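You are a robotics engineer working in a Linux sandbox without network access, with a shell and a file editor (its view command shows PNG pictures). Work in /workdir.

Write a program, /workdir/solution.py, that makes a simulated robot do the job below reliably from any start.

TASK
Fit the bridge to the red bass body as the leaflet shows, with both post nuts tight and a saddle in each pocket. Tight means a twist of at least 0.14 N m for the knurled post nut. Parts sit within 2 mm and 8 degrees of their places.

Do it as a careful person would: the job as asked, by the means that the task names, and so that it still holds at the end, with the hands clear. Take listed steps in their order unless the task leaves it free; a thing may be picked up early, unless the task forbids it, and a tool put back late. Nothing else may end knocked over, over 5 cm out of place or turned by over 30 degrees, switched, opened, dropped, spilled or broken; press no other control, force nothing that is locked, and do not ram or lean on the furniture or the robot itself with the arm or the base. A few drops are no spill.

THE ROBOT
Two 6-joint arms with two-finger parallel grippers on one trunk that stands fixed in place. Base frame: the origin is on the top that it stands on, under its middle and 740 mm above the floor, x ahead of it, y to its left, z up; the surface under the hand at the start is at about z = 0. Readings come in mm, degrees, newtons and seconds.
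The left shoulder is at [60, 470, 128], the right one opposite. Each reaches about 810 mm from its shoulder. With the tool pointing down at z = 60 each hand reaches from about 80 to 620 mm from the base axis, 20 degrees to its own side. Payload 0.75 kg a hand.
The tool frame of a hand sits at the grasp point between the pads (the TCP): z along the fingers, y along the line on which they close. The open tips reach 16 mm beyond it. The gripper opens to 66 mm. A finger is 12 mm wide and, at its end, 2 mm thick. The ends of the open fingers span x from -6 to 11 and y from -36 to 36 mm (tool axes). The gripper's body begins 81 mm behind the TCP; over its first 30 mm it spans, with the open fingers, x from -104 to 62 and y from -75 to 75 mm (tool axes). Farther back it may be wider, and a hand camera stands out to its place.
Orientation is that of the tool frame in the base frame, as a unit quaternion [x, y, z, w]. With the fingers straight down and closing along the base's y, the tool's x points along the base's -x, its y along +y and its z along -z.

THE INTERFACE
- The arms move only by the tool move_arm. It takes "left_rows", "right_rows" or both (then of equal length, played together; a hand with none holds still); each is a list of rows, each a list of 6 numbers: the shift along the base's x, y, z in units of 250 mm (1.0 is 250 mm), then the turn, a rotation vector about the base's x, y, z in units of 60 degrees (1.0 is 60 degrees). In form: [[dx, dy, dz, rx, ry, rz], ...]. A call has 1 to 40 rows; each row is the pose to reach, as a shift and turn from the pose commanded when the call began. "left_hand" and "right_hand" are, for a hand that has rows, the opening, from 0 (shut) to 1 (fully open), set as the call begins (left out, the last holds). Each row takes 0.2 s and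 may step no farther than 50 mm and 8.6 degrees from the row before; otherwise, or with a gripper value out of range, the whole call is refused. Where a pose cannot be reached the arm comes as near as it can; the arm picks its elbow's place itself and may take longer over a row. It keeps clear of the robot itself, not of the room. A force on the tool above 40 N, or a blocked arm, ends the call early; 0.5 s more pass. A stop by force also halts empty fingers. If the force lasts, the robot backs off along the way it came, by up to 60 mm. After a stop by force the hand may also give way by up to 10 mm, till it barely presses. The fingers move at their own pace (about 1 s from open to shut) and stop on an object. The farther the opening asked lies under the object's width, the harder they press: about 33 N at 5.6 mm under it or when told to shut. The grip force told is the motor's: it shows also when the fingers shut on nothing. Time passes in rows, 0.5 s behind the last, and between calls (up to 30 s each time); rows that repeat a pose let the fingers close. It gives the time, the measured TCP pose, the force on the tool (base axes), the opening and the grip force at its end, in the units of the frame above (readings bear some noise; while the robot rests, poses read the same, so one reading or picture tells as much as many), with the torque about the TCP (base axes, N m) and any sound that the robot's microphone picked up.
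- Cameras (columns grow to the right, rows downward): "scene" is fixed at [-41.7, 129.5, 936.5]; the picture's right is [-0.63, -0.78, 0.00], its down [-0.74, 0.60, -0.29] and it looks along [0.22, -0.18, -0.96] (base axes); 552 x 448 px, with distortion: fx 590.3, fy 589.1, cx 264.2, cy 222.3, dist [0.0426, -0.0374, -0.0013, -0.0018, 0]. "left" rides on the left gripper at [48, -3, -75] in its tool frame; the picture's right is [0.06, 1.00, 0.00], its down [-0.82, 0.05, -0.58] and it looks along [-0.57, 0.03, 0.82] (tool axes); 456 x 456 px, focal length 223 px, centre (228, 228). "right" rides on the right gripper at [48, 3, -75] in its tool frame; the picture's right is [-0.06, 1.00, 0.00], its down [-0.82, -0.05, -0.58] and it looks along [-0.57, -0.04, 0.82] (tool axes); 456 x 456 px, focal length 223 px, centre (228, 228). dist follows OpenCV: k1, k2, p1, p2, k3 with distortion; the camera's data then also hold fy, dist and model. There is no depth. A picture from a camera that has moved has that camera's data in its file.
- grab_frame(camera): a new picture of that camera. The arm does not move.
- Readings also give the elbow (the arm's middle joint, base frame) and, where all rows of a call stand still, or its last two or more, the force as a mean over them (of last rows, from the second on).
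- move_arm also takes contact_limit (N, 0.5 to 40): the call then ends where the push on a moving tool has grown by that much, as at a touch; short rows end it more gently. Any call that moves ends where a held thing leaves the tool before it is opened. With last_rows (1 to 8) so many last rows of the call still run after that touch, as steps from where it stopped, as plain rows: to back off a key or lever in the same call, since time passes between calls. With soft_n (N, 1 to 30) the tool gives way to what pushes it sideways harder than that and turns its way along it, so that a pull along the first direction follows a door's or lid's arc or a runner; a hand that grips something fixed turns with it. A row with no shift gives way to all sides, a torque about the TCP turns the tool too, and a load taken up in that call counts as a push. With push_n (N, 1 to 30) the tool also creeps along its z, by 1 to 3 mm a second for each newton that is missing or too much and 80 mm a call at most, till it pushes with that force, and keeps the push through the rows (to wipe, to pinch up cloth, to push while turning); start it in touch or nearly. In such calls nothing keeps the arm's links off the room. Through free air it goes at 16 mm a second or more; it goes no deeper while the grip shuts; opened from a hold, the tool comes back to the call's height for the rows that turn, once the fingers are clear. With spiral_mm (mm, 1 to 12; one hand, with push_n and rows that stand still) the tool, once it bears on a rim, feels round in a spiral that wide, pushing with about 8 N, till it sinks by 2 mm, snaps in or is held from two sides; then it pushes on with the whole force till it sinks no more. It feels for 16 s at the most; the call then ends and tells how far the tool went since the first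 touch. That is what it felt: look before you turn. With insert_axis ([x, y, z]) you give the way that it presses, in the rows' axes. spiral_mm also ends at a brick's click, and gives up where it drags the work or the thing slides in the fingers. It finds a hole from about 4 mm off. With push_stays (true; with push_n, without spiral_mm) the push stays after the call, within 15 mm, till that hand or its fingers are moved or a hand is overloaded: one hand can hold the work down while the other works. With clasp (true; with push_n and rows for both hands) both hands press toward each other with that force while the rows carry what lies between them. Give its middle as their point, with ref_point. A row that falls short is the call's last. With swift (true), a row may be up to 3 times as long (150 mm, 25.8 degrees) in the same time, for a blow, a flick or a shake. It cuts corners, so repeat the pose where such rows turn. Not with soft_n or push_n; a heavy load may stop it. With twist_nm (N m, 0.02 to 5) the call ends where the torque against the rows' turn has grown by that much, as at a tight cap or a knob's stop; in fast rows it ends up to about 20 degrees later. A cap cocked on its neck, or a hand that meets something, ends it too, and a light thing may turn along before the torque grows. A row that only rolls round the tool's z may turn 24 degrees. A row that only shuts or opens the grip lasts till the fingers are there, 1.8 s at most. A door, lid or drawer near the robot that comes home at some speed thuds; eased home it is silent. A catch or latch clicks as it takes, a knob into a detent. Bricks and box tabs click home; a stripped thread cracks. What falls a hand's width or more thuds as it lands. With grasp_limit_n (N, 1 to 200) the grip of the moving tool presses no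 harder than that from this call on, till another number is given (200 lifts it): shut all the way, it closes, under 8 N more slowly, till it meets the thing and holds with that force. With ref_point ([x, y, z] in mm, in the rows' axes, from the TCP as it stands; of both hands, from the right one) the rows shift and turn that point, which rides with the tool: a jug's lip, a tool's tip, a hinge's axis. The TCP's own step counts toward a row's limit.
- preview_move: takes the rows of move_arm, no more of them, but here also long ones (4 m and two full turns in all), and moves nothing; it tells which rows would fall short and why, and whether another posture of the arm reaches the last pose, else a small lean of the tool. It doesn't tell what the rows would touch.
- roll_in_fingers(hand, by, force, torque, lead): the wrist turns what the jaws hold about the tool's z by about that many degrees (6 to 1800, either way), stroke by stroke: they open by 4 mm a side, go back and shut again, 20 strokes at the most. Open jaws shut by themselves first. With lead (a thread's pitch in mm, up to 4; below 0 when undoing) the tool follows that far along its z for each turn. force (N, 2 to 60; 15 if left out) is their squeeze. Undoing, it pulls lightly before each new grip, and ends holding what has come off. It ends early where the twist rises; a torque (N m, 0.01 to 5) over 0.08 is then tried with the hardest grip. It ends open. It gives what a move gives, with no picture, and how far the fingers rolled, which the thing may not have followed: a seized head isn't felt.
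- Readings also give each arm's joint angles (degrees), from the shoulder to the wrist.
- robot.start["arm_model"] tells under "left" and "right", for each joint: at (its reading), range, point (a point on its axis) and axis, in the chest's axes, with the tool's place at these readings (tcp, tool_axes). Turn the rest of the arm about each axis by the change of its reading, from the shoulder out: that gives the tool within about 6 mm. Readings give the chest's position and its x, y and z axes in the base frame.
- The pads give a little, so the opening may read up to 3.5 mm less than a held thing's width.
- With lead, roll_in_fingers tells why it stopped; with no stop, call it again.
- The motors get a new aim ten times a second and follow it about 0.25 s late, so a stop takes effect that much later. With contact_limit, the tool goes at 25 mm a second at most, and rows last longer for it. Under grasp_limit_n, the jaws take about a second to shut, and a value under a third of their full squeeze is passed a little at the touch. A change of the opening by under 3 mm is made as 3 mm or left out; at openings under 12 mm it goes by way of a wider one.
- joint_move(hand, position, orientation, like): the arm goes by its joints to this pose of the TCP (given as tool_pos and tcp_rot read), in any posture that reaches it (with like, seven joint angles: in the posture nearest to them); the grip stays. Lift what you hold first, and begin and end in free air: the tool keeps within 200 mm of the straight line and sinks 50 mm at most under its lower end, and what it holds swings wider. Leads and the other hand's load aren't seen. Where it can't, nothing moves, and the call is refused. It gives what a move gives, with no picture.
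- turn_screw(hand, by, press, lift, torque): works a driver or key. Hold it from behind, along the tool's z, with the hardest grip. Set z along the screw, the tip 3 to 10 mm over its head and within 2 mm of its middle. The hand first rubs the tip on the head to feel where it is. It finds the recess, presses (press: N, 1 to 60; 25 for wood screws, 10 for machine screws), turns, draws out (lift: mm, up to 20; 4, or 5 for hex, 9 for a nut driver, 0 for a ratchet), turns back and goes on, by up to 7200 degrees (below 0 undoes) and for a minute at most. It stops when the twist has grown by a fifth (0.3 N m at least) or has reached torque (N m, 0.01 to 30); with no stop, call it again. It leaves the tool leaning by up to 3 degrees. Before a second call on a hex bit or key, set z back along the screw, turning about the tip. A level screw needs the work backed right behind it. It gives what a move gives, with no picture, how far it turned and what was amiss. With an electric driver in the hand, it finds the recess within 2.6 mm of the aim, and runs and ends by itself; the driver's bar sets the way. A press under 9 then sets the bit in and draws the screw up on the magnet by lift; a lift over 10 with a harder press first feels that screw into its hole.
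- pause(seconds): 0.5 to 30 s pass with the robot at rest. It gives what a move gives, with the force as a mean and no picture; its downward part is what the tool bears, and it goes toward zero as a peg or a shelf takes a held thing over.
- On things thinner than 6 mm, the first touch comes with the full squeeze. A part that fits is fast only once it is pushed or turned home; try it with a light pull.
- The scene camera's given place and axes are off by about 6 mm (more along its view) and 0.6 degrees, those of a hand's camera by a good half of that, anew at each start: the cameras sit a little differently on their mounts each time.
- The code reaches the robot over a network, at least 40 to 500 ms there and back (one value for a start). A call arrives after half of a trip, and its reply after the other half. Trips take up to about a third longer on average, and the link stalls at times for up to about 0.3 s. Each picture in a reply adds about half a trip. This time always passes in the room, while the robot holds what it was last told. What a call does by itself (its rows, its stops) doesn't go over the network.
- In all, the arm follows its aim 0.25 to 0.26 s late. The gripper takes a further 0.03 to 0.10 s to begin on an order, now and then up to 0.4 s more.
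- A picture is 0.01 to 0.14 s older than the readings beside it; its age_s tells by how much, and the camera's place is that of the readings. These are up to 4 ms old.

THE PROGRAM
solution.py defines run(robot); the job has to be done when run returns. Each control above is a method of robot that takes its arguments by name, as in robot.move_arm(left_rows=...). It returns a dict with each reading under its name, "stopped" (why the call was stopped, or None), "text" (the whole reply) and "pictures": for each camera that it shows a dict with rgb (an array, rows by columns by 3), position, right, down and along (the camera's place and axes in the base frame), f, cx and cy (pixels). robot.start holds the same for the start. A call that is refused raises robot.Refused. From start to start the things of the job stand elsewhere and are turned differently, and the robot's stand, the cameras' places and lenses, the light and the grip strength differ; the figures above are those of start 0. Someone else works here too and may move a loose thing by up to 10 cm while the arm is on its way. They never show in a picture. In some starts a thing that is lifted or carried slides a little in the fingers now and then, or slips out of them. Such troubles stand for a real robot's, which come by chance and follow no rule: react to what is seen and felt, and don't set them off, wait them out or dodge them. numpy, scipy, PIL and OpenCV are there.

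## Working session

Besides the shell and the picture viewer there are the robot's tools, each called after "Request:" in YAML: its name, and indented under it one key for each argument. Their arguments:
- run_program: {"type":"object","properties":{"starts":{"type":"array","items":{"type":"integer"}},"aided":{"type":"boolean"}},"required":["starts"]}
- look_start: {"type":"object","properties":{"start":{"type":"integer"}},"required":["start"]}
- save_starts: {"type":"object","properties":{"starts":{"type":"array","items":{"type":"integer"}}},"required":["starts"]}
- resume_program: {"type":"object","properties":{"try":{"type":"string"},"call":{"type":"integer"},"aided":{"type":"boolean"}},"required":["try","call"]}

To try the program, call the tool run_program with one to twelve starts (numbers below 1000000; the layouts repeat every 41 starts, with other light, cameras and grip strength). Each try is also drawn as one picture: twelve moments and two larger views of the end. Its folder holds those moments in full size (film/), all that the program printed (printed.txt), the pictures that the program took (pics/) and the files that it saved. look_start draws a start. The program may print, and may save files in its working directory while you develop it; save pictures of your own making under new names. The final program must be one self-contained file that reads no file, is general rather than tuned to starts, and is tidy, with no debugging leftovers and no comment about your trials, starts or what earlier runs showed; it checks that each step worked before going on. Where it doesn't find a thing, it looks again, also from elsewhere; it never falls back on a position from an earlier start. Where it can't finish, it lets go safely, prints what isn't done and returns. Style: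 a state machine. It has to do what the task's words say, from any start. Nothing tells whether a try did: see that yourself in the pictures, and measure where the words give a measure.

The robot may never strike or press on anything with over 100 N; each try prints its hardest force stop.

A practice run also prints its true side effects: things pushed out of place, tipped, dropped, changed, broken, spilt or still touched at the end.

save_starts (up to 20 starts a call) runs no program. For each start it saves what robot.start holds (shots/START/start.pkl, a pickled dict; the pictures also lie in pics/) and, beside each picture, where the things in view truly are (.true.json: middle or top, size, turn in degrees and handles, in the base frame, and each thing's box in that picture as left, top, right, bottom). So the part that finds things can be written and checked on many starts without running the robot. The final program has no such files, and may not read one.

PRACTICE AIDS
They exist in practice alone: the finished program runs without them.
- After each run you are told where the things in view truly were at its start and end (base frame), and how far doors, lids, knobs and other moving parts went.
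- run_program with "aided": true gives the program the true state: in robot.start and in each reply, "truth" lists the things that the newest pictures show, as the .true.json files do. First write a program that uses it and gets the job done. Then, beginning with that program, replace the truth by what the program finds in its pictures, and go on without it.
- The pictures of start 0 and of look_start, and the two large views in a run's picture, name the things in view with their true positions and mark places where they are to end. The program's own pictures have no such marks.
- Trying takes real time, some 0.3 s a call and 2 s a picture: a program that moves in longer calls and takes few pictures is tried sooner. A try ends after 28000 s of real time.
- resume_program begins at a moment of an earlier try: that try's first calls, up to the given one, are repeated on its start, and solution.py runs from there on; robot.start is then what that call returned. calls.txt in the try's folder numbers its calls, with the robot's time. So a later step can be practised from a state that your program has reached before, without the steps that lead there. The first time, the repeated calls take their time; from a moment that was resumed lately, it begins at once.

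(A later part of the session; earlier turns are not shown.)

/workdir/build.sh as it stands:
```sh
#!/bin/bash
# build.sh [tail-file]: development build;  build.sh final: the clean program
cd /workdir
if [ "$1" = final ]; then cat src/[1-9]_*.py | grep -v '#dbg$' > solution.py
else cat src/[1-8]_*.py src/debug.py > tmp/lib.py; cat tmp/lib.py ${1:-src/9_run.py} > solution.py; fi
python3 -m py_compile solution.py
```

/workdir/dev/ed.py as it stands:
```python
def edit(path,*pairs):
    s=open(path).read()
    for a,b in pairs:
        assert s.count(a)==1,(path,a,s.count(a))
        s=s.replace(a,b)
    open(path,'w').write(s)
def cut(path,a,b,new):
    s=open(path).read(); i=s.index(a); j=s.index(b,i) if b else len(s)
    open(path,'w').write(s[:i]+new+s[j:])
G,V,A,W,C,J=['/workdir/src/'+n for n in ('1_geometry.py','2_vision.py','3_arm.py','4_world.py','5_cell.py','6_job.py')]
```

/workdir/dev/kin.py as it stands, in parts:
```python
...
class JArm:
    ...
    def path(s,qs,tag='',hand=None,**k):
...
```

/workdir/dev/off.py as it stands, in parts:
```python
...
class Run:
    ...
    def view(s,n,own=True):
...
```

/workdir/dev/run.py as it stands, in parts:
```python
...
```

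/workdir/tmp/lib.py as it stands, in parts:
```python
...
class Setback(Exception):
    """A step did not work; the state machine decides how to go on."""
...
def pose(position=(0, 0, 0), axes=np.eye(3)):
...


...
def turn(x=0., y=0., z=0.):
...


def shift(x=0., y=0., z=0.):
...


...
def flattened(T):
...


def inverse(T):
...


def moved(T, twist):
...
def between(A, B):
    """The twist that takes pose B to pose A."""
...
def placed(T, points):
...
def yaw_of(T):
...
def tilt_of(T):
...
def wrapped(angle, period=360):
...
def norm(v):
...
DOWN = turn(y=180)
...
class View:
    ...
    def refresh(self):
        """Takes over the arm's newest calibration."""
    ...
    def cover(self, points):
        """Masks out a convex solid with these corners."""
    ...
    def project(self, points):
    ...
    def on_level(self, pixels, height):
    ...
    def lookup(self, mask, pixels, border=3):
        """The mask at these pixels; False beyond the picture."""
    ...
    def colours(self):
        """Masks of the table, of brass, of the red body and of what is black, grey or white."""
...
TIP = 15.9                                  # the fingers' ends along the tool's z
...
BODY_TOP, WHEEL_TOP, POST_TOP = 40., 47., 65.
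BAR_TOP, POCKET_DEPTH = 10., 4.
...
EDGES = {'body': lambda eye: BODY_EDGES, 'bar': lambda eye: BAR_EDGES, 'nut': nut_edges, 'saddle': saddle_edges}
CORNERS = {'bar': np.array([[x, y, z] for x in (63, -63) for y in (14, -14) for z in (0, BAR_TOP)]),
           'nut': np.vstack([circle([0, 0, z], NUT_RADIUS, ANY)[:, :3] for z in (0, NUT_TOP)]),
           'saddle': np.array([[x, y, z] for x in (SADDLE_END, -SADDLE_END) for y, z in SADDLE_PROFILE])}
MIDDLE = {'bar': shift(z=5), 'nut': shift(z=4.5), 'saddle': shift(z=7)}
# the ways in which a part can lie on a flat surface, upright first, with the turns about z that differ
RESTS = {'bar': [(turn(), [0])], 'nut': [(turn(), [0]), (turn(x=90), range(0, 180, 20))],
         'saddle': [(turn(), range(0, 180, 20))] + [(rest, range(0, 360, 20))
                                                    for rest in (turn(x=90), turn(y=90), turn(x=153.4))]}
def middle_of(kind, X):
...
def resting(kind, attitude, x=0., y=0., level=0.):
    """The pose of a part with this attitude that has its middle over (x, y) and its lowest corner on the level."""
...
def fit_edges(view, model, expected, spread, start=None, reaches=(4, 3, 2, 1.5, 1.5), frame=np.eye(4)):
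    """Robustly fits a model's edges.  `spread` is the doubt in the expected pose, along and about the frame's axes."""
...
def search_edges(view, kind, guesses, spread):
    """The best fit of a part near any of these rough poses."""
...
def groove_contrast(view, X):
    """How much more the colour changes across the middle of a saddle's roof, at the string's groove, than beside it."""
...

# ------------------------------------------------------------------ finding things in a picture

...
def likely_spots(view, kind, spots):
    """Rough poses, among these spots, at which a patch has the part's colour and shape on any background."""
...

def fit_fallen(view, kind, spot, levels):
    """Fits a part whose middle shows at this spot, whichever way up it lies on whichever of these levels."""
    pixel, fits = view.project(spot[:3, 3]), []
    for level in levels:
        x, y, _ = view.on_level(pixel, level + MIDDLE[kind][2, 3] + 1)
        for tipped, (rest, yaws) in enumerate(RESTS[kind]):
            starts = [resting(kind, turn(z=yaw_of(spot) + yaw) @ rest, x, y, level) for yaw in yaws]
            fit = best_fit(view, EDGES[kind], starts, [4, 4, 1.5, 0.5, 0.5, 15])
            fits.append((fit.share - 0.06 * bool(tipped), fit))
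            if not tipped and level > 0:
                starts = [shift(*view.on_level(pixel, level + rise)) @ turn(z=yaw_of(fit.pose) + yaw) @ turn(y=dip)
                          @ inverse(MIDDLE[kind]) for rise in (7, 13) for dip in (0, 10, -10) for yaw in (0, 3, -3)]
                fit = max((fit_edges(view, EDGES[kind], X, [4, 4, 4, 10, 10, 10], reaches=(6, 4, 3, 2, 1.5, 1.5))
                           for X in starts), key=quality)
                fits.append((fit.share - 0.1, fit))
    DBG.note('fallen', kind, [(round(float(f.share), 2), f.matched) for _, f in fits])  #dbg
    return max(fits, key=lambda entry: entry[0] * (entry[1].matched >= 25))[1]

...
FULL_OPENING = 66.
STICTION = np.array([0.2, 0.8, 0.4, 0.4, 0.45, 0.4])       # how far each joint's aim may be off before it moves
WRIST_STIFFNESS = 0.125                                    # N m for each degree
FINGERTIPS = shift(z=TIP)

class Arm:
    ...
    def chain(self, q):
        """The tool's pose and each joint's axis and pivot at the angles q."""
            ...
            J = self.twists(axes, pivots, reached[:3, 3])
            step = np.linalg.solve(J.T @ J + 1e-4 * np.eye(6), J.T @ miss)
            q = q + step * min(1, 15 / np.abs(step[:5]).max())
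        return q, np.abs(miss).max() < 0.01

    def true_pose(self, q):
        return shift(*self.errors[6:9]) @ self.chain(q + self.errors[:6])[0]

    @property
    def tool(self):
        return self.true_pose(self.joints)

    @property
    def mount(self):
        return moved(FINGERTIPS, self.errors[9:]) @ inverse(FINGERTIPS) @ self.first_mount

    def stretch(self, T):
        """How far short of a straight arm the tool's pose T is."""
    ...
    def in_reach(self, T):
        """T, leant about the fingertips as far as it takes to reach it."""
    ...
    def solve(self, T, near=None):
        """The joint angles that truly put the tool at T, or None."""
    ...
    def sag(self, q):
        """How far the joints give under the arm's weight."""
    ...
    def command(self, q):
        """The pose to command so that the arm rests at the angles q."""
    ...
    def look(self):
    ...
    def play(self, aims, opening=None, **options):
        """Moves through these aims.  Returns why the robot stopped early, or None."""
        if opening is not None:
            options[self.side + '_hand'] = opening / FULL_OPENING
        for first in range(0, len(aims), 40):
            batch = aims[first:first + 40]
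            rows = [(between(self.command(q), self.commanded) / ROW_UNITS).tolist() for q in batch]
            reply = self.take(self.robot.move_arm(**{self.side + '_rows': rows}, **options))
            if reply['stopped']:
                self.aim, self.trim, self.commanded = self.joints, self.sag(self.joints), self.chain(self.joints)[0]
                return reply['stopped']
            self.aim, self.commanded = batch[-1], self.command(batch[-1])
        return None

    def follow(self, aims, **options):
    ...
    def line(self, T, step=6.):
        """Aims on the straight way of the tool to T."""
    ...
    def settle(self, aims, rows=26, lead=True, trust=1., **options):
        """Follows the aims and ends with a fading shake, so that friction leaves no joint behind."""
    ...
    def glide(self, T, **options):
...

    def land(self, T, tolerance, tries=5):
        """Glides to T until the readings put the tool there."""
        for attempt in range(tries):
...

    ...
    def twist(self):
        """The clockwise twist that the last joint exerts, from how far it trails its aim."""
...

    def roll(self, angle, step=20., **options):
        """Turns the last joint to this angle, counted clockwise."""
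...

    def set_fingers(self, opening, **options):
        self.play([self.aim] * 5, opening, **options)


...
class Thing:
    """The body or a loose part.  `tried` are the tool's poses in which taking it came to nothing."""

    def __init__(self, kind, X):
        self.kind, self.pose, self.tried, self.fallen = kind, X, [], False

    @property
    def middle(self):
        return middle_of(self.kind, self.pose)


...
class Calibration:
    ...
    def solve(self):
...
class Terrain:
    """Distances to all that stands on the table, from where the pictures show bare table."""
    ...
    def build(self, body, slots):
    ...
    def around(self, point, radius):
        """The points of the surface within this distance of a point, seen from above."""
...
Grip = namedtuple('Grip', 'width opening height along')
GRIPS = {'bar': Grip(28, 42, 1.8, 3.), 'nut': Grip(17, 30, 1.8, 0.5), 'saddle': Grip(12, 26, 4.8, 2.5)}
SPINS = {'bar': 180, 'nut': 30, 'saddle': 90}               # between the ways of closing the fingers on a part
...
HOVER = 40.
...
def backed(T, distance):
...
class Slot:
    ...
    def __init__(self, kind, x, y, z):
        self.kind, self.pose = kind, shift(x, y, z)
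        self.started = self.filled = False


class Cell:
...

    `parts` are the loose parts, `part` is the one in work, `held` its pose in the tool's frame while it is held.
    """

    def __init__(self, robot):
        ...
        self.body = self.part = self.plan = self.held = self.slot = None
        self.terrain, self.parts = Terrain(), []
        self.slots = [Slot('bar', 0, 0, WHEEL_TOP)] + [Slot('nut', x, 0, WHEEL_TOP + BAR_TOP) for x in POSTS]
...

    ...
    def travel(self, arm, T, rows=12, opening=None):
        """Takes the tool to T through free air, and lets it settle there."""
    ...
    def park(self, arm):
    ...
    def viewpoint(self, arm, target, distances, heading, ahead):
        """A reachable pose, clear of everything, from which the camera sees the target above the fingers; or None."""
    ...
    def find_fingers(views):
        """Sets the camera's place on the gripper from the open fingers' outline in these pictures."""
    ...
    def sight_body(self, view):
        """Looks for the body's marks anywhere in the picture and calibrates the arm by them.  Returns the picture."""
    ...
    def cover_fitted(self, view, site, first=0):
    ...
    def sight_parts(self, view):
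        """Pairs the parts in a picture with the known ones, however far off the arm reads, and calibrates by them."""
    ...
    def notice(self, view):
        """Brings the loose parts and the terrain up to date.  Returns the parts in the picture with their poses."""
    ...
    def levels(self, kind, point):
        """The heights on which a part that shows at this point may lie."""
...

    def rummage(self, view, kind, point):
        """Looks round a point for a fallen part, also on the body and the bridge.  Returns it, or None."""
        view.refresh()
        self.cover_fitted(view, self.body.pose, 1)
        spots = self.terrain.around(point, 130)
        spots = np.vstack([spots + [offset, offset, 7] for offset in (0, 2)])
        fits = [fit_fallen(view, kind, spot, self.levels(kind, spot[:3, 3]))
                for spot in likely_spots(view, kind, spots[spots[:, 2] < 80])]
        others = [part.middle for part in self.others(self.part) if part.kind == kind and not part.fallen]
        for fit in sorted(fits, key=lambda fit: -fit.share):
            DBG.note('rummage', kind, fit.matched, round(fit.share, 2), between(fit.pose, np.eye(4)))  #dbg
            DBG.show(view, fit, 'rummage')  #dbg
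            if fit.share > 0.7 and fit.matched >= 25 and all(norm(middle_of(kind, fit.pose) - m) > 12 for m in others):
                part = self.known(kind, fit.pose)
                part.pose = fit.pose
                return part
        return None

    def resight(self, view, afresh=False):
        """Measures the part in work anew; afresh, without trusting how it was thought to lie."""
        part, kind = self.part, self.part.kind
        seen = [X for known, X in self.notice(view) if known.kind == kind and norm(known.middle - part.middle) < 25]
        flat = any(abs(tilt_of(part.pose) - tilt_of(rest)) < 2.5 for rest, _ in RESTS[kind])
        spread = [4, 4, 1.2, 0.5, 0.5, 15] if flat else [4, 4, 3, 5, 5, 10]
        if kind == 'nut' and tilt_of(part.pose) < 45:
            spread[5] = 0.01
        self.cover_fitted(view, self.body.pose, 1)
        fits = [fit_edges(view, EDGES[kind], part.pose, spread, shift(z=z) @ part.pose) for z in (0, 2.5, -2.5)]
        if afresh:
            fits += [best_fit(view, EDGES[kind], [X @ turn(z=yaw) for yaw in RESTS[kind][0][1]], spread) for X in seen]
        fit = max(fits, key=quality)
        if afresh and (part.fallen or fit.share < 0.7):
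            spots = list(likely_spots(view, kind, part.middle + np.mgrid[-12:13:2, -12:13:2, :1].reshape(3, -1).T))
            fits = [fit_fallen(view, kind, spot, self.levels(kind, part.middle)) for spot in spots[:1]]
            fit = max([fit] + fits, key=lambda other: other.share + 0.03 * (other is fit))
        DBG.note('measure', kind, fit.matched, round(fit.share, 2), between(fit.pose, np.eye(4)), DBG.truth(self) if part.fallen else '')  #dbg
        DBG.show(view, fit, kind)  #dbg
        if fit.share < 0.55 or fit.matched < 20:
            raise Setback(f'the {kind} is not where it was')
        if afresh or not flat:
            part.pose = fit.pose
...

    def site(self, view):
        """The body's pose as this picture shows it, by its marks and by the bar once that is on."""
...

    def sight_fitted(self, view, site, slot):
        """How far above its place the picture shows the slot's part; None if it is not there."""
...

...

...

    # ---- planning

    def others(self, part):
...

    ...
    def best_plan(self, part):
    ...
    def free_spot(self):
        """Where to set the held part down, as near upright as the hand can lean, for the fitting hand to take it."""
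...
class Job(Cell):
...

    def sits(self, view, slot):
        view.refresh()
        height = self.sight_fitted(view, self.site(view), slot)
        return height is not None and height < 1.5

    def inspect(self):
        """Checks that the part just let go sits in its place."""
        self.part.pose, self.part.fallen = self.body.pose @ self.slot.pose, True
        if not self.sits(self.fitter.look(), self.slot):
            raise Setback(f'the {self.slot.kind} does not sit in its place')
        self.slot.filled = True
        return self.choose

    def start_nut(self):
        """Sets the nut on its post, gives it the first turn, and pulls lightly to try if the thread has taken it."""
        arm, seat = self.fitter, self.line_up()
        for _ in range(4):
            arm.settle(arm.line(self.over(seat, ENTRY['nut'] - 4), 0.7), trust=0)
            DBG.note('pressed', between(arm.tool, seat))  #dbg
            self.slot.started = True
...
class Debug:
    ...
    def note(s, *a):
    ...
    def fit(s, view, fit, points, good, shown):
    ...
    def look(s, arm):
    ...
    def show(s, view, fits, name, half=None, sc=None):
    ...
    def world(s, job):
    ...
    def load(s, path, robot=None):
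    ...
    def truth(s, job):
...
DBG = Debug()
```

```bash
cd /workdir && cp -r src tmp/src_025b && cat > tmp/e.py <<'E'
exec(open('dev/ed.py').read())
# ---- arm
edit(A,("WRIST_STIFFNESS = 0.125                                    # N m for each degree\n",""),
("""            if reply['stopped']:
                self.aim, self.trim, self.commanded = self.joints, self.sag(self.joints), self.chain(self.joints)[0]
                return reply['stopped']
            self.aim, self.commanded = batch[-1], self.command(batch[-1])
        return None
""","""            self.aim = self.joints if reply['stopped'] else batch[-1]
            self.commanded = self.command(self.aim)
            if reply['stopped']:
                return reply['stopped']
        return None
"""))
cut(A,"    def land(self","    @property\n    def rolled",'''    def miss(self, T):
        """The twist from the tool to T, in the tool's axes."""
        return between(inverse(self.tool) @ T, np.eye(4))

    def land(self, T, tolerance, tries=8):
        """Glides to T until the readings put the tool there.  The tolerance grows with each try."""
        for attempt in range(tries):
            self.glide(T, trust=0.4)
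            DBG.note('  land', self.miss(T))  #dbg
            if (np.abs(self.miss(T)) < (1 + 0.12 * attempt) * np.array(tolerance)).all():
                break

''')
cut(A,"    @property\n    def twist(self)","    def roll(self","")
edit(A,("    def set_fingers(",'''    def nudge(self):
        """Rolls the wrist on by a small step.  Returns the twist that it then exerts, its own friction included."""
        self.roll(self.rolled + 3, 1.5)
        return -self.chain(self.joints)[0][:3, 2] @ self.reply[self.side + '_wrist_torque']

    def set_fingers('''))
# ---- vision
edit(V,("# ------------------------------------------------------------------ finding things in a picture",'''def credit(view, kind, fit):
    """How well the picture bears a fit out: the share of its edges that show, less if a saddle lacks its groove."""
    eye = placed(inverse(fit.pose), view.pose[:3, 3])
    smooth = kind == 'saddle' and eye[2] > 0.6 * norm(eye) and groove_contrast(view, fit.pose) < 1.2
    return fit.share * min(1, fit.matched / 20) - 0.5 * smooth


# ------------------------------------------------------------------ finding things in a picture'''),
("(turn(), range(0, 180, 20))] + [(rest, range(0, 360, 20))","(turn(), range(0, 180, 15))] + [(rest, range(0, 360, 15))"),
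("(turn(x=90), range(0, 180, 20))]","(turn(x=90), range(0, 180, 15))]"))
cut(V,"def fit_fallen",None,'''def fallen_fits(view, kind, spot, levels):
    """Fits of a part whose middle shows at this spot: lying each way up on each of these levels, and leaning."""
    pixel, fits = view.project(spot[:3, 3]), []
    for level in levels:
        x, y, _ = view.on_level(pixel, level + MIDDLE[kind][2, 3] + 1)
        flat = [search_edges(view, kind, [resting(kind, turn(z=yaw_of(spot) + yaw) @ rest, x, y, level) for yaw in yaws],
                             [4, 4, 1.5, 0.5, 0.5, 15]) for rest, yaws in RESTS[kind]]
        fits += flat
        if level > 0:
            guesses = [shift(*view.on_level(pixel, level + rise)) @ turn(z=yaw_of(flat[0].pose)) @ turn(x, y)
                       @ inverse(MIDDLE[kind]) for rise, x, y in product((7, 13), (0, 20, -20), (0, 8, -8, 20, -20))]
            fits.append(search_edges(view, kind, guesses, [4, 4, 4, 10, 10, 10]))
    return fits


def lies_flat(kind, X):
    return any(abs(tilt_of(X) - tilt_of(rest)) < 3 for rest, _ in RESTS[kind])
''')
# ---- world
edit(W,('''    """The body or a loose part.  `tried` are the tool's poses in which taking it came to nothing."""

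    def __init__(self, kind, X):
        self.kind, self.pose, self.tried, self.fallen = kind, X, [], False
''','''    """The body or a loose part.

    A `doubtful` part may have toppled; `tried` are the tool's poses in which taking it came to nothing.
    """

    def __init__(self, kind, X, doubtful=False):
        self.kind, self.pose, self.doubtful, self.tried = kind, X, doubtful, []
'''))
E
python3 tmp/e.py && grep -n "fallen\|best_fit" src/*.py
```

```text
src/2_vision.py:429:def fallen_fits(view, kind, spot, levels):
src/5_cell.py:204:        """Looks round a point for a fallen part, also on the body and the bridge.  Returns it, or None."""
src/5_cell.py:209:        fits = [fit_fallen(view, kind, spot, self.levels(kind, spot[:3, 3]))
src/5_cell.py:211:        others = [part.middle for part in self.others(self.part) if part.kind == kind and not part.fallen]
src/5_cell.py:232:            fits += [best_fit(view, EDGES[kind], [X @ turn(z=yaw) for yaw in RESTS[kind][0][1]], spread) for X in seen]
src/5_cell.py:234:        if afresh and (part.fallen or fit.share < 0.7):
src/5_cell.py:236:            fits = [fit_fallen(view, kind, spot, self.levels(kind, part.middle)) for spot in spots[:1]]
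src/5_cell.py:238:        DBG.note('measure', kind, fit.matched, round(fit.share, 2), between(fit.pose, np.eye(4)), DBG.truth(self) if part.fallen else '')  #dbg
src/5_cell.py:293:        fit = best_fit(view, model, starts, [0.2, 0.2, 3, 0.1, 0.1, 0.01] if slot.kind == 'nut' else [0.3, 0.3, 3, 1, 1, 1])
src/6_job.py:91:        costs = {part: plan.cost + 8 * len(part.tried) - 60 * part.fallen for part, plan in plans.items() if plan}
src/6_job.py:110:                    part.fallen = self.part.fallen
src/6_job.py:190:        self.part.fallen = tilt_of(X) > 3
src/6_job.py:278:        self.part.pose, self.part.fallen = self.body.pose @ self.slot.pose, True
src/6_job.py:331:            self.part.fallen = True
src/6_job.py:376:                part.pose, part.fallen, self.held = arm.tool @ self.held, True, None
```

```bash
cd /workdir && cat > tmp/e.py <<'E'
exec(open('dev/ed.py').read())
edit(V,("def lies_flat(kind, X):",'''def fit_in_all(views, kind, X):
    """Refines a part's pose in several pictures.  Returns how well they bear it out, and the pose."""
    flat = lies_flat(kind, X)
    for spread in ([3, 3, 1.5, 0.5, 0.5, 8] if flat else [3, 3, 3, 8, 8, 8],) * 2 + ([1.2, 1.2, 1, 0.5, 0.5, 1.5],):
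        fits = [search_edges(view, kind, [X], spread) for view in views]
        twists = np.array([between(fit.pose, X) for fit in fits])
        weights = np.linalg.inv([fit.covariance + 0.4 * np.eye(6) for fit in fits])
        X = moved(X, np.linalg.solve(weights.sum(axis=0), np.einsum('nij,nj->i', weights, twists)))
    strays = 0.08 * np.maximum(0, norm(twists[:, :3]) - 1.5) + 0.06 * (not flat)
    return np.mean([credit(view, kind, fit) for view, fit in zip(views, fits)] - strays), X


def lies_flat(kind, X):'''))
edit(C,("self.terrain, self.parts = Terrain(), []","self.terrain, self.parts, self.mirages = Terrain(), [], []"),
("""    `parts` are the loose parts, `part` is the one in work, `held` its pose in the tool's frame while it is held.
""","""    `parts` are the loose parts, `part` is the one in work, `held` its pose in the tool's frame while it is
    held.  `mirages` are places where something proved not to be a part.
"""),
("'nut': Grip(17, 30, 1.8, 0.5), 'saddle': Grip(12, 26, 4.8, 2.5)}","'nut': Grip(17, 30, 1.8, 0.5), 'saddle': Grip(12, 26, 5.2, 2.5)}"))
cut(C,"    def rummage(self","    def site(self",'''    def rummage(self, view, kind, point):
        """Looks round a point for a fallen part, also on the body and the bridge, and enters it in the list."""
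        view.refresh()
        self.cover_fitted(view, self.body.pose, 1)
        known = [part.middle for part in self.parts] + self.mirages
        spots = self.terrain.around(point, 130)
        spots = np.vstack([spots + [offset, offset, 7] for offset in (0, 2)])
        for spot in likely_spots(view, kind, spots[spots[:, 2] < 80]):
            pixel = view.project(spot[:3, 3])
            if all(norm(view.on_level(pixel, middle[2]) - middle) > 13 for middle in known):
                fit = max(fallen_fits(view, kind, spot, self.levels(kind, spot[:3, 3])),
                          key=lambda fit: credit(view, kind, fit))
                DBG.note('rummage', kind, fit.matched, round(credit(view, kind, fit), 2), between(fit.pose, np.eye(4)))  #dbg
                DBG.show(view, fit, 'rummage')  #dbg
                if credit(view, kind, fit) > 0.7:
                    self.parts.append(Thing(kind, fit.pose, doubtful=True))
                    return

    def judge(self, views):
        """How well these pictures bear out the likeliest pose of the part in work, and that pose."""
        kind, middle = self.part.kind, self.part.middle
        guesses, near = [self.part.pose], middle + np.mgrid[-14:15:2, -14:15:2, :1].reshape(3, -1).T
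        for view in views:
            view.refresh()
            self.cover_fitted(view, self.body.pose, 1)
            for spot in islice(likely_spots(view, kind, near), 1):
                fits = fallen_fits(view, kind, spot, self.levels(kind, middle))
                guesses += [fit.pose for fit in sorted(fits, key=lambda fit: -credit(view, kind, fit))[:5]]
        verdicts = sorted((fit_in_all(views, kind, X) for X in guesses), key=lambda verdict: -verdict[0])
        DBG.note('judge', [(round(float(s), 2), int(tilt_of(X)), int(X[2, 0] * 90), int(middle_of(kind, X)[2])) for s, X in verdicts[:9]], between(verdicts[0][1], np.eye(4)), DBG.truth(self))  #dbg
        return verdicts[0]

    def enter(self, part, X):
        """Enters a part in the list at the pose X, in place of any double."""
        part.pose = X
        self.parts = [other for other in self.others(part)
                      if other.kind != part.kind or norm(other.middle - part.middle) > 10] + [part]

    def resight(self, view, afresh=False):
        """Measures the part in work anew; afresh, also a little way off and turned any way round."""
        part, kind = self.part, self.part.kind
        seen = [X for known, X in self.notice(view) if known.kind == kind and norm(known.middle - part.middle) < 25]
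        flat = lies_flat(kind, part.pose)
        spread = [4, 4, 1.2, 0.5, 0.5, 15] if flat else [4, 4, 2, 3, 3, 5]
        if kind == 'nut' and tilt_of(part.pose) < 45:
            spread[5] = 0.01
        self.cover_fitted(view, self.body.pose, 1)
        fits = [fit_edges(view, EDGES[kind], part.pose, spread, shift(z=z) @ part.pose) for z in (0, 2.5, -2.5)]
        if afresh and tilt_of(part.pose) < 3:
            fits += [search_edges(view, kind, [X @ turn(z=yaw) for yaw in RESTS[kind][0][1]], spread)
                     for X in [part.pose] + seen]
        elif afresh:
            fits.append(search_edges(view, kind, [part.pose], spread))
        fit = max(fits, key=quality)
        DBG.note('measure', kind, fit.matched, round(fit.share, 2), round(credit(view, kind, fit), 2), between(fit.pose, np.eye(4)), DBG.truth(self) if afresh else '')  #dbg
        DBG.show(view, fit, kind)  #dbg
        if (credit(view, kind, fit) < 0.55) if afresh else (fit.share < (0.3 if kind == 'nut' else 0.5)):
            raise Setback(f'the {kind} is not as it was')
        change = between(fit.pose, part.pose)
        self.enter(part, fit.pose if afresh or not flat else moved(part.pose, change * [1, 1, 0, 0, 0, 1]))
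        return shift(z=fit.pose[2, 3] - part.pose[2, 3]) @ part.pose

    def sight_held(self, view):
        """Measures anew how the part sits in the fingers.  Returns whether the picture shows that clearly."""
        kind, was = self.part.kind, view.tool @ self.held
        if view.opening < GRIPS[kind].width - 4:
            raise Setback(f'the {kind} has slipped out')
        starts = [view.tool @ shift(x, 0, z) @ self.held for x, z in ((0, 0), (2.5, 0), (-2.5, 0), (0, 3), (0, 6))]
        fit = max((fit_edges(view, EDGES[kind], was, [2, 0.4, 1, 1, 3, 1], X, frame=view.tool) for X in starts),
                  key=lambda fit: credit(view, kind, fit) - 0.02 * norm((fit.pose - was)[:3, 3]))
        DBG.note('in hand', fit.matched, round(fit.share, 2), round(credit(view, kind, fit), 2), 'change', between(inverse(view.tool) @ fit.pose, self.held), 'at', (inverse(view.tool) @ fit.pose)[:3, 3], 'width', view.opening)  #dbg
        DBG.show(view, fit, 'held')  #dbg
        clear = credit(view, kind, fit) > (0.7 if kind == 'saddle' else 0.45)
        if clear:
            self.held = inverse(view.tool) @ fit.pose
        return clear

''')
cut(C,"    def sight_fitted(self","    # ---- planning",'''    def sits(self, view, slot):
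        """Whether the picture shows the slot's part in its place."""
        view.refresh()
        kind, place = slot.kind, self.site(view) @ slot.pose
        view.refresh()

        def model(eye):
            edges = EDGES[kind](eye)
            return edges[edges[:, 2] > POCKET_DEPTH + 0.5] if kind == 'saddle' else edges

        spread = [0.2, 0.2, 3, 0.1, 0.1, 0.01] if kind == 'nut' else [0.3, 0.3, 3, 1, 1, 1]
        fit = max((fit_edges(view, model, place @ shift(z=z), spread) for z in (0, 3, 6)), key=quality)
        off = between(fit.pose, place)
        DBG.note('fitted', kind, fit.matched, round(fit.share, 2), round(credit(view, kind, fit), 2), off, DBG.truth(self))  #dbg
        DBG.show(view, fit, 'fitted' + kind)  #dbg
        there = credit(view, kind, fit) > (0.3 if kind == 'nut' else 0.6)
        return there and norm(off[:2]) < 1.5 and off[2] < 1.5 and norm(off[3:]) < 4

''')
E
python3 tmp/e.py && ./build.sh dev/run.py && cat > tmp/s4.py <<'E'
exec(open('/workdir/dev/off.py').read())
import re
DBG.quiet=True
# groove/credit in held, fitted views
for d in ['025_start%d'%s for s in (17,34,23,4,7,28)]:
    r=Run(d); tr=open(r.d+'/trace.txt').read(); out={}
    cks=sorted(glob.glob(r.d+'/ck/*.pkl'),key=os.path.getmtime)
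    for f in cks:
        n,state=os.path.basename(f)[:-4].split('_',1); n=int(n)
        if state not in('fit_saddle','set_down','inspect','start_nut','fit_bar'): continue
        j=DBG.load(f); j.mirages=[]
        nxt=min([int(os.path.basename(g).split('_')[0]) for g in cks if int(os.path.basename(g).split('_')[0])>n]+[9999])
        for g in [g for g in r.grabs if n<g<=nxt]:
            v=r.view(g); kind=j.slot.kind
            try:
                if state=='inspect':
                    fs=[]; old=DBG.show; DBG.show=lambda v,f,name:fs.append(f); ok=j.sits(v,j.slot); DBG.show=old
                    out.setdefault('sits'+kind,[]).append((g,ok,round(credit(v,kind,fs[-1]),2),round(groove_contrast(v,fs[-1].pose),1)))
                else:
                    fs=[]; old=DBG.show; DBG.show=lambda v,f,name:fs.append(f); h=j.held; ok=j.sight_held(v); DBG.show=old
                    out.setdefault('held'+kind,[]).append((g,round(credit(v,kind,fs[-1]),2),round(groove_contrast(v,fs[-1].pose),1) if kind=='saddle' else fs[-1].matched,round(norm((h-j.held)[:3,3]),1)))
            except Setback as e: print(g,e)
    print(d)
    for k,o in out.items(): print('  ',k,' '.join('%d:'%x[0]+'/'.join(str(y) for y in x[1:]) for x in o))
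E
python3 tmp/s4.py
```

```text
Traceback (most recent call last):
  File "/workdir/tmp/s4.py", line 17, in <module>
    fs=[]; old=DBG.show; DBG.show=lambda v,f,name:fs.append(f); ok=j.sits(v,j.slot); DBG.show=old
                                                                   ~~~~~~^^^^^^^^^^
  File "<string>", line 1562, in sits
AttributeError: 'Job' object has no attribute 'sight_fitted'
```

```bash
cd /workdir && cat > src/6_job.py <<'E'


# ------------------------------------------------------------------ the state machine

# how far above its place a part first meets the posts or the pocket's rim
ENTRY = {'bar': POST_TOP - WHEEL_TOP, 'nut': POST_TOP - WHEEL_TOP - BAR_TOP, 'saddle': POCKET_DEPTH}
STROKE = 168.                               # the wrist turns a nut from minus this angle to plus this angle
NUT_OPENING = 32.
TIGHT = 0.14                                # N m
MOST_STATES = 80                            # that may go into one part


class Job(Cell):
    """Each state is a method that returns the next state, or raises a Setback."""

    def __init__(self, robot):
        super().__init__(robot)
        self.surveys = self.searches = self.heading = 0

    def run(self):
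        state, spent = self.survey, Counter()
        while state:
            spent[self.slot] += 1
            if spent[self.slot] > MOST_STATES or self.surveys > 6 or self.searches > 2:
                state = self.finish
            try:
                DBG.state(self, state)  #dbg
                state = state()
            except (Setback, self.robot.Refused) as setback:
                print('Setback:', setback)
                state = {self.finish: None, self.recover: self.survey}.get(state, self.recover)
        for slot in self.slots:
            if not slot.filled:
                print(f'Not done: the {slot.kind} at {slot.pose[0, 3]:+.0f} mm along the bridge.')

    # ---- finding things

    def survey(self):
        """Looks the table over with both hands' cameras, calibrates the arms, and maps what stands about."""
        self.body, self.parts, views = None, [], {arm: [] for arm in self.arms}
        inward = 25 * (self.surveys % 3)
        self.surveys += 1
        for arm in (self.right, self.left) if self.held is None else (self.arm,):
            side = np.sign(arm.shoulder[1])
            for x, y, lean in ((450, 190, 25), (430, 170, 0), (280, 170, 0), (120, 170, 0)):
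                self.travel(arm, shift(x - inward, side * (y - inward), 235) @ turn(y=-lean) @ DOWN,
                            opening=FULL_OPENING if self.held is None else None)
                views[arm].append(arm.look())
            if self.held is None:
                self.find_fingers(views[arm])
            for view in views[arm]:
                self.sight_body(view)
        if self.body is None:
            self.seek_body(views)
        if self.held is None:
            helper, self.fitter = sorted(self.arms, key=lambda arm: arm.stretch(self.body.pose @ DOWN))
            middle, distances = placed(self.body.pose, [0, -40, 45]), range(260, 420, 20)
            for arm, headings in ((self.fitter, (0, 90, -90, 180)), (helper, (0, -35, 35))):
                views[arm] += [self.sight_body(view) for view in self.views_of(arm, middle, headings, distances[:6])]
                if arm is helper and self.parts:
                    nearest = sorted((part.middle for part in self.parts), key=lambda p: norm(p - helper.shoulder))
                    views[arm] += self.views_of(arm, np.mean(nearest[:3], axis=0), (0, 90, -90), distances)
                for view in views[arm][::-1]:
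                    self.sight_parts(view)
        self.terrain = Terrain()
        for arm in self.arms:
            if sum(sighting.arm is arm for sighting in self.calibration.sightings) > 3:
                for view in views[arm]:
                    self.notice(view)
        self.terrain.build(self.body.pose, self.slots)
        DBG.world(self)  #dbg
        return self.choose if self.held is None else self.set_down

    def seek_body(self, views):
        """Looks for the body's marks from more sides, over the middle of what these pictures show red."""
        cells = Terrain.CELLS + [0, 0, BODY_TOP]
        red = np.any([view.lookup(view.colours().red, view.project(cells)) for arm in views for view in views[arm]], 0)
        if red.any():
            middle = np.median(cells[red], axis=0)
            arm = self.nearer_arm(middle)
            for view in self.views_of(arm, middle, (0, 90, -90, 45, -45, 180), range(300, 420, 20)):
                views[arm].append(self.sight_body(view))
                if self.body:
                    return
        raise Setback('the body is not in sight')

    def nearer_arm(self, target):
        if self.held is not None:
            return self.arm
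        return max(self.arms, key=lambda arm: min(0, 540 - norm(target - arm.shoulder)) + 40 * (arm is self.arm))

    def views_of(self, arm, target, headings, distances, ahead=22):
        """Pictures of a target from those of these sides that the arm can reach."""
        for heading in headings:
            T = self.viewpoint(arm, target, distances, heading, ahead)
            if T is not None:
                self.travel(arm, T, opening=FULL_OPENING if self.held is None else None)
                yield arm.look()

    def choose(self):
        """Picks the next empty place, in the leaflet's order, and a part for it: one on the body, or the handiest."""
        self.part, self.slot = None, next((slot for slot in self.slots if not slot.filled), None)
        self.terrain.build(self.body.pose, self.slots)
        if self.slot is None:
            return self.review
        if self.slot.started:
            return self.screw
        plans = {part: self.best_plan(part) for part in self.parts if part.kind == self.slot.kind}
        costs = {part: (plan.cost if plan else 30) + 8 * len(part.tried) - 60 * (part.middle[2] > BODY_TOP)
                 for part, plan in plans.items() if plan or part.doubtful}
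        if not costs:
            return self.search
        self.part = min(costs, key=costs.get)
        return self.examine if self.part.doubtful else self.approach

    def retrace(self):
        """Looks round the place where the part in work was lost, till it turns up."""
        kind, place, known = self.part.kind, self.part.middle, list(self.parts)
        wanted = sum(slot.kind == kind and not slot.filled for slot in self.slots)
        place[2] = self.terrain.around(place, 20)[:, 2].clip(0, POST_TOP).mean()

        def found():
            alike = [part for part in self.parts if part.kind == kind]
            return len(alike) >= wanted or any(part not in known for part in alike)

        for heading, distance in ((0, 270), (0, 180), (90, 180), (-90, 180), (180, 180), (30, 200), (-30, 200)):
            if found():
                break
            for view in self.views_of(self.nearer_arm(place), place, [heading], range(distance, 420, 20), ahead=12):
                self.notice(view)
                if not found() and distance < 250:
                    self.rummage(view, kind, place)
        for part in self.parts:
            part.doubtful |= part not in known and self.part.doubtful
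        return self.choose

    def search(self):
        """Looks all over the table and the body for a part of the kind wanted."""
        self.searches += 1
        kind, site, known, self.mirages = self.slot.kind, self.body.pose[:3, 3], list(self.parts), []
        targets = [np.array([x, y, 0.]) for x in (60, 220, 380, 540) for y in (-320, -160, 0, 160, 320)]
        targets.sort(key=lambda target: norm(target - site - [100, 170, 0]))
        for target in targets + [placed(self.body.pose, [0, y, BODY_TOP]) for y in (0, 0, -120)]:
            self.heading = wrapped(self.heading + 70, 170)
            distances = range(200 if target[2] else 260, 520, 40)
            for view in islice(self.views_of(self.nearer_arm(target), target, (self.heading, 0), distances, 14), 1):
                self.notice(view)
                if target[2] or self.searches > 1:
                    self.rummage(view, kind, target)
            if any(part.kind == kind and part not in known for part in self.parts):
                self.searches -= 1
                break
        return self.choose

    def examine(self):
        """Looks from several sides at a part that may have toppled, to tell how it lies."""
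        part, arm = self.part, self.nearer_arm(self.part.middle)
        headings = np.array([0, 110, -110, 55, -55]) + 25 * len(part.tried)
        views = list(islice(self.views_of(arm, part.middle, headings, range(150, 330, 15)), 3))
        for slot in self.slots:
            near = norm(middle_of(part.kind, self.body.pose @ slot.pose) - part.middle) < 12
            if near and slot.kind == part.kind != 'nut' and not slot.filled:
                if sum(self.sits(view, slot) for view in views) > len(views) / 2:
                    self.parts, slot.filled = self.others(part), True
                    return self.choose
        score, X = self.judge(views) if views else (0, None)
        if score < 0.55:
            self.parts = self.others(part)
            self.mirages.append(part.middle)
            return self.retrace
        part.doubtful = False
        self.enter(part, X)
        return self.approach

    # ---- fetching a part

    def approach(self):
        """Hovers over the part until a close look has settled how to take it."""
        for attempt in range(6):
            plan = self.best_plan(self.part)
            if plan is None:
                raise Setback(f'the {self.part.kind} is out of reach')
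            DBG.note('plan', self.part.kind, plan.arm.side, round(plan.cost, 1), plan.direct, between(self.part.pose @ plan.grip, DOWN))  #dbg
            self.plan, hover = plan, backed(self.part.pose @ plan.grip, HOVER)
            off = between(hover, plan.arm.tool)
            if attempt and norm(off[:3]) < 12 and norm(off[3:]) < 10:
                return self.grasp
            self.travel(plan.arm, hover, opening=GRIPS[self.part.kind].opening)
            self.resight(plan.arm.look(), afresh=True)
        raise Setback(f'the {self.part.kind} does not stay put')

    def grasp(self):
        """Steers the fingers down round the part, shuts them and lifts it."""
        arm, grip, kind = self.arm, self.plan.grip, self.part.kind
        arm.glide(backed(self.part.pose @ grip, 14), rows=20, trust=0.5)
        X = self.resight(arm.look())
        for _ in range(4):
            arm.land(X @ grip, [0.9, 1.4, 1.2, 1, 1, 1.5])
            X = self.resight(arm.look())
            DBG.note('grasp off', arm.miss(X @ grip))  #dbg
            if (np.abs(arm.miss(X @ grip)) < [1.8, 3, 2.3, 3, 3, 4]).all():
                break
        else:
            raise Setback(f'the fingers do not get round the {kind}')
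        middle = inverse(arm.tool) @ X @ MIDDLE[kind]
        squaring = np.degrees(np.cross(middle[:3, :3] @ self.plan.across, [0, 1, 0]))
        arm.set_fingers(0)
        if not -2.5 < arm.opening - GRIPS[kind].width < 1.8:
            raise Setback(f'the fingers did not shut on the {kind}')
        self.held = moved(middle, np.r_[0, -middle[1, 3], 0, squaring]) @ inverse(MIDDLE[kind])
        self.parts = self.others(self.part)
        arm.glide(arm.in_reach(backed(arm.tool, HOVER)), rows=8, trust=0.3)
        self.sight_held(arm.look())
        if not self.plan.direct:
            return self.set_down
        return {'bar': self.fit_bar, 'nut': self.start_nut, 'saddle': self.fit_saddle}[kind]

    def set_down(self):
        """Sets the held part down where the fitting hand can take it."""
        arm, X = self.arm, self.free_spot()
        self.travel(arm, shift(z=25) @ X @ inverse(self.held))
        clear = self.sight_held(arm.look())
        arm.glide(shift(z=4) @ X @ inverse(self.held), rows=20, trust=0.5)
        for depth in (0.5, 1.5, 3):
            arm.glide(shift(z=-depth) @ X @ inverse(self.held), trust=0)
            if (arm.tool @ self.held - X)[2, 3] < 1.2:
                break
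        self.part = Thing(self.part.kind, flattened(arm.tool @ self.held), tilt_of(X) > 3 or not clear)
        self.parts.append(self.part)
        self.let_go()
        return self.examine if self.part.doubtful else self.approach

    def let_go(self):
        self.arm.set_fingers(GRIPS[self.part.kind].opening)
        self.held = None
        self.withdraw()

    def withdraw(self):
        self.arm.glide(self.arm.in_reach(backed(self.arm.true_pose(self.arm.aim), HOVER)), rows=8, trust=0.3)

    # ---- fitting a part

    def seat_for(self, site, angle):
        """The tool's pose that puts the held part in its place; for a nut, with the wrist rolled to this angle."""
        place, arm = site @ self.slot.pose, self.fitter
        if self.slot.kind == 'nut':
            T = arm.in_reach(place @ DOWN @ shift(z=-TIP))
            q = arm.solve(T)
            return place @ DOWN @ turn(z=0 if q is None else angle - arm.clockwise * q[5]) @ shift(*-self.held[:3, 3])
        seats = [place @ turn(z=spin) @ inverse(self.held) for spin in (0, 180)]
        return max(seats, key=lambda T: -T[:3, 0] @ site[:3, 0])

    def sight_seat(self):
        """Takes a picture of the held part and of the site.  Returns the tool's pose that seats the part."""
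        view, kind = self.fitter.look(), self.slot.kind
        if not self.sight_held(view):
            raise Setback(f'the {kind} does not show clearly in the fingers')
        if tilt_of(self.held) < 170 or kind == 'nut' and (abs(self.held[0, 3]) > 2.5 or self.held[2, 3] > TIP + 6.5):
            raise Setback(f'the {kind} has slid in the fingers')
        X = view.tool @ self.held
        view.cover(placed(X, CORNERS[kind]))
        site = self.site(view)
        DBG.note('part from place', between(X, site @ self.slot.pose), DBG.truth(self))  #dbg
        return self.seat_for(site, self.fitter.rolled)

    def over(self, seat, height):
        return self.fitter.in_reach(shift(z=height) @ seat)

    def height_over(self, seat):
        return (self.fitter.tool - seat)[2, 3]

    def line_up(self):
        """Brings the held part just above its place.  Returns the tool's pose that seats it."""
        arm, kind = self.fitter, self.slot.kind
        self.travel(arm, self.over(self.seat_for(self.body.pose, -STROKE), ENTRY[kind] + 18))
        seat = self.sight_seat()
        arm.glide(self.over(seat, ENTRY[kind] + 9), trust=0.7)
        arm.land(self.over(seat, ENTRY[kind] + 3.5), [0.8, 0.8, 1.5, 0.4, 0.4, 0.6], 5)
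        return self.sight_seat()

    def fit_bar(self):
        """Slips the bar over both posts and lowers it onto their wheels."""
        arm, seat = self.fitter, self.line_up()
        for _ in range(6):
            arm.settle(arm.line(self.over(seat, ENTRY['bar'] - 5), 1.), trust=0)
            seat = self.sight_seat()
            if self.height_over(seat) < ENTRY['bar'] - 1.5:
                arm.settle(arm.line(self.over(seat, -1), 1.), trust=0)
                seat = self.sight_seat()
                if self.height_over(seat) < 2.5:
                    return self.inspect
            arm.land(self.over(seat, ENTRY['bar'] + 3), [0.8, 0.8, 2, 0.5, 0.5, 0.6], 3)
            seat = self.sight_seat()
        raise Setback('the bar does not go over the posts')

    def fit_saddle(self):
        """Lowers the saddle into its pocket."""
        arm, seat = self.fitter, self.line_up()
        for _ in range(6):
            arm.settle(arm.line(self.over(seat, -0.5), 0.7), trust=0)
            DBG.note('pressed', between(arm.tool, seat))  #dbg
            seat = self.sight_seat()
            if self.height_over(seat) < 2.2:
                return self.inspect
            arm.land(self.over(seat, ENTRY['saddle'] + 3), [0.8, 0.8, 2, 0.5, 0.5, 0.6], 3)
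            seat = self.sight_seat()
        raise Setback('the saddle does not go into its pocket')

    def inspect(self):
        """Lets the part go and checks that it sits in its place."""
        self.let_go()
        self.slot.filled = self.sits(self.fitter.look(), self.slot)
        if not self.slot.filled:
            self.doubt(self.slot)
        return self.choose

    def doubt(self, slot):
        """Counts a slot's part as loose again, to be examined."""
        slot.started = slot.filled = False
        self.parts.append(Thing(slot.kind, self.body.pose @ slot.pose, doubtful=True))

    def start_nut(self):
        """Sets the nut on its post, gives it the first turn, and pulls lightly to try if the thread has taken it."""
        arm, seat = self.fitter, self.line_up()
        for _ in range(4):
            arm.settle(arm.line(self.over(seat, ENTRY['nut'] - 4), 0.7), trust=0)
            DBG.note('pressed', between(arm.tool, seat))  #dbg
            self.slot.started = True
            arm.roll(STROKE, 10)
            turned = arm.tool
            arm.glide(arm.in_reach(shift(z=6) @ turned), rows=16, trust=0)
            DBG.note('turned', between(turned, seat)[:3], 'pulled', between(arm.tool, turned), arm.opening)  #dbg
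            if self.height_over(turned) < 3:
                arm.set_fingers(NUT_OPENING)
                self.held = None
                return self.screw
            self.slot.started = False
            arm.roll(-STROKE)
            seat = self.sight_seat()
        raise Setback('the thread does not take the nut')

    def get_round_nut(self, angle, along, height):
        """Rolls the wrist to this angle over the nut on its post, and steers the open fingers down round it."""
        arm = self.fitter

        def aim(site, rise=0.):
            T = site @ self.slot.pose @ shift(z=height + rise + TIP) @ DOWN
            return arm.in_reach(T @ turn(z=yaw_of(inverse(T) @ arm.tool)) @ shift(x=-along))

        if norm(arm.miss(aim(self.body.pose))[:3]) > 25:
            self.travel(arm, aim(self.body.pose, 25), opening=NUT_OPENING)
        else:
            arm.follow(arm.line(arm.in_reach(shift(z=8) @ arm.true_pose(arm.aim))))
        arm.roll(angle)
        T = aim(self.site(arm.look()))
        arm.land(T, [0.9, 1.3, 1.3, 1, 1, 3])
        DBG.note('centre', arm.miss(T), DBG.truth(self))  #dbg
        if (np.abs(arm.miss(T)[:3]) > 3).any():
            raise Setback('the fingers do not get round the nut')

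    def shut_on_nut(self):
        self.fitter.set_fingers(0)
        if self.fitter.opening < GRIPS['nut'].width - 4:
            self.doubt(self.slot)
            raise Setback('the nut is off its post')

    def screw(self):
        """Runs the nut down, a stroke of the wrist at a time, till the twist rises."""
        self.get_round_nut(-STROKE, 0.7, 3.2)
        self.shut_on_nut()
        stopped = self.fitter.roll(STROKE, 10, twist_nm=0.1)
        self.fitter.set_fingers(NUT_OPENING)
        return self.tighten if stopped else self.screw

    def tighten(self):
        """Takes the nut low and with the pads' middle, and turns it on in small steps, measuring the twist."""
        arm, slot, twists = self.fitter, self.slot, []
        self.get_round_nut(-40, 2.2, 2.2)
        friction = np.mean([arm.nudge() for _ in range(4)])
        self.shut_on_nut()
        while len(twists) < 24 and sum(twist > TIGHT / 2 for twist in twists) < 14:
            twists.append(arm.nudge() - friction)
        arm.set_fingers(NUT_OPENING)
        slot.twists.append(np.convolve(twists, np.ones(3) / 3, 'valid').max())
        DBG.note('tight', round(friction, 3), np.array(twists), np.array(slot.twists), arm.reply[arm.side + '_gripper_force'], DBG.truth(self))  #dbg
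        if slot.twists[-1] < 0.6 * TIGHT:
            return self.screw
        if slot.twists[-1] < 1.2 * TIGHT and sum(twist > 0.6 * TIGHT for twist in slot.twists) < 4:
            return self.tighten
        if max(slot.twists) < TIGHT:
            print(f'Not sure: the fingers slip on a nut at {max(slot.twists):.2f} N m.')
        slot.filled = True
        self.withdraw()
        return self.choose

    # ---- ending, and setbacks

    def review(self):
        """Looks at the finished bridge from several sides, till each nut and saddle has been seen in its place."""
        self.slot, unseen, middle = self.slots[-1], self.slots[1:], placed(self.body.pose, [0, 0, 60])
        for view in self.views_of(self.fitter, middle, (-50, 130, 40, -140, 0), range(170, 400, 20), 6):
            unseen = [slot for slot in unseen if not self.sits(view, slot)]
            if not unseen:
                return self.finish
        for slot in unseen:
            if slot.kind == 'nut':
                slot.filled = False
            else:
                self.doubt(slot)
        return self.choose

    def recover(self):
        """Gets the hand clear after a setback, and finds out if it still holds its part."""
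        arm, part = self.arm, self.part
        if self.held is not None:
            arm.set_fingers(0)
            if self.slot.started or arm.opening < GRIPS[part.kind].width - 4:
                part.pose, part.doubtful, self.held = arm.tool @ self.held, True, None
        elif part in self.parts:
            part.tried.append(arm.tool)
            part.doubtful = True
        if self.held is None and self.slot:
            arm.set_fingers(max(arm.opening, GRIPS[self.slot.kind].opening))
        if arm.tool[2, 3] < 110:
            arm.play(arm.line(arm.in_reach(backed(arm.tool, HOVER))))
        if self.body is None or not self.terrain.built:
            return self.survey
        if self.held is not None:
            return self.set_down
        return self.retrace if part and part not in self.parts and not self.slot.started else self.choose

    def finish(self):
        """Sets down what is still held and takes both hands away."""
        for _ in range(3):
            try:
                if self.held is not None:
                    self.set_down()
            except Setback:
                self.recover()
        for arm in (self.arm, *self.arms):
            self.park(arm)
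E
python3 - <<'E'
exec(open('/workdir/dev/ed.py').read())
edit(C,("""A nut is `started` once it hangs on its thread.\"\"\"""","""A nut is `started` once it hangs on its thread.\"\"\""""),
("        self.started = self.filled = False\n","        self.started, self.filled, self.twists = False, False, []\n"))
E
./build.sh dev/run.py && python3 tmp/s4.py
```

```text
025_start17
   heldbar 43:0.91/210/0.2 60:0.75/166/0.1 64:0.84/184/0.0 66:0.87/191/0.1 69:0.84/184/0.0
   sitsbar 72:True/0.91/0.6
   heldnut 85:0.81/39/1.5 88:0.79/38/0.3 93:0.75/36/1.4 239:0.83/39/0.6 243:0.77/36/0.1
   heldsaddle 373:0.98/2.6/0.3 378:0.98/2.6/0.4 395:0.96/2.1/0.4 400:0.89/2.2/0.1 419:0.98/3.0/0.2 423:1.0/3.0/0.1 441:1.0/2.0/0.3 445:0.86/2.1/0.4 448:1.0/2.2/0.2
   sitssaddle 382:True/0.83/8.6 404:True/0.97/8.8 427:True/0.97/12.8 452:True/0.96/8.9
025_start34
   heldbar 46:0.8/178/0.1 51:0.86/192/0.0 53:0.87/193/0.1 55:0.86/192/0.0 57:0.89/197/0.0 60:0.85/189/0.1
   sitsbar 63:True/0.91/0.4
   heldnut 75:0.77/33/0.2 91:0.85/41/2.4 96:0.88/42/0.8 214:1.0/50/0.3 236:0.85/41/0.6 241:0.81/39/0.1
   heldsaddle 373:0.9/4.6/0.2 376:0.97/4.3/0.2 379:1.0/4.0/0.3 398:1.0/3.6/0.3 403:0.95/2.4/1.2 455:1.0/3.9/0.4 472:1.0/2.0/0.8 476:0.98/1.8/0.7 495:0.95/2.2/0.3 500:0.86/3.4/1.0
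   sitssaddle 383:True/0.99/14.8 407:True/0.91/15.7 480:True/0.91/18.6 504:True/0.84/10.6
025_start23
   heldbar 54:0.86/199/0.0 58:0.87/201/0.0 60:0.9/207/0.0 62:0.84/195/0.1
   sitsbar 65:True/0.88/0.7
   heldnut 78:0.85/41/0.1 83:0.9/43/0.0 188:0.64/30/0.1 207:0.87/41/0.2 212:0.87/41/0.1
   heldsaddle 308:0.9/2.2/0.6 345:1.0/2.0/0.4 371:1.0/1.4/0.3 374:0.98/1.7/0.1 394:1.0/2.1/0.7 411:0.93/1.7/1.0 416:1.0/1.6/0.7 419:0.93/1.7/0.5 437:0.63/3.4/0.0 458:1.0/5.0/0.0 463:0.79/4.8/0.1 487:0.92/3.8/0.1 507:1.0/5.0/0.3 511:0.93/6.5/0.1
   sitssaddle 378:True/1.0/11.1 423:True/0.94/11.0 467:True/0.9/15.7 515:True/0.93/15.6
025_start4
   heldbar 52:0.76/173/0.1 69:0.87/194/0.0 72:0.92/204/0.0 74:0.92/206/0.0 77:0.86/192/0.1
   sitsbar 80:True/0.92/0.8
   heldnut 98:0.7/33/0.1 118:0.85/39/0.6 122:0.87/40/0.2 251:0.79/38/0.3 270:0.83/38/0.3 275:0.8/36/0.0
   heldsaddle 366:0.97/2.2/0.9 382:0.93/3.7/0.1 387:0.96/3.7/0.3 403:1.0/2.3/0.4 424:1.0/2.6/0.2 428:0.9/2.3/0.1 450:1.0/2.5/0.6 466:1.0/6.0/0.2 471:0.91/5.6/0.2 487:1.0/4.6/0.4 505:0.98/4.1/0.5 509:0.89/3.1/0.1
   sitssaddle 391:True/0.9/14.4 432:False/0.3/0.1 475:True/0.97/10.6 513:True/0.91/7.5
025_start7
   heldbar 57:0.79/173/0.1 75:0.86/188/0.1 78:0.89/194/0.0 80:0.9/197/0.1 83:0.85/187/0.1
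   sitsbar 86:True/0.88/0.3
   heldnut 99:0.88/42/0.1 102:0.83/40/0.0 228:0.88/36/0.1 246:0.85/41/0.2 251:0.81/39/0.1 256:0.79/38/1.5
   heldsaddle 353:0.95/3.1/0.5 357:0.98/3.5/0.1 380:0.45/0.6/0.0 404:0.47/0.4/0.0 444:0.84/1.7/2.5 500:0.28/0.4/0.0 533:1.0/4.2/1.0 551:1.0/2.0/0.1 554:0.86/1.8/0.1 557:0.82/2.2/1.2 560:0.81/1.8/0.9 643:0.34/0.5/0.0 724:0.42/0.4/0.0 781:0.35/0.3/0.0
   sitssaddle 361:True/0.9/8.7 564:True/0.9/13.2
025_start28
   heldbar 59:0.85/188/0.0 64:0.84/187/0.3 66:0.88/195/0.1 68:0.89/197/0.1 70:0.89/197/0.0 72:0.83/183/0.1
   sitsbar 75:True/0.86/1.2
   heldnut 87:1.0/51/0.2 92:0.96/47/1.5 334:0.91/43/0.1 350:0.86/42/0.3 355:0.77/37/0.6 360:0.7/35/0.7
   heldsaddle 501:0.98/2.3/0.3 505:1.0/3.8/0.4 508:0.92/3.2/0.9 546:0.93/2.9/0.3 551:1.0/3.2/0.5 568:1.0/3.5/0.2 573:1.0/2.9/0.1 576:1.0/2.6/0.1 579:0.89/2.8/0.2 597:0.91/2.9/1.0 600:0.98/2.9/0.5
   sitssaddle 512:True/0.99/7.8 555:True/0.97/7.2 583:True/0.87/4.2 604:True/1.0/3.5
```

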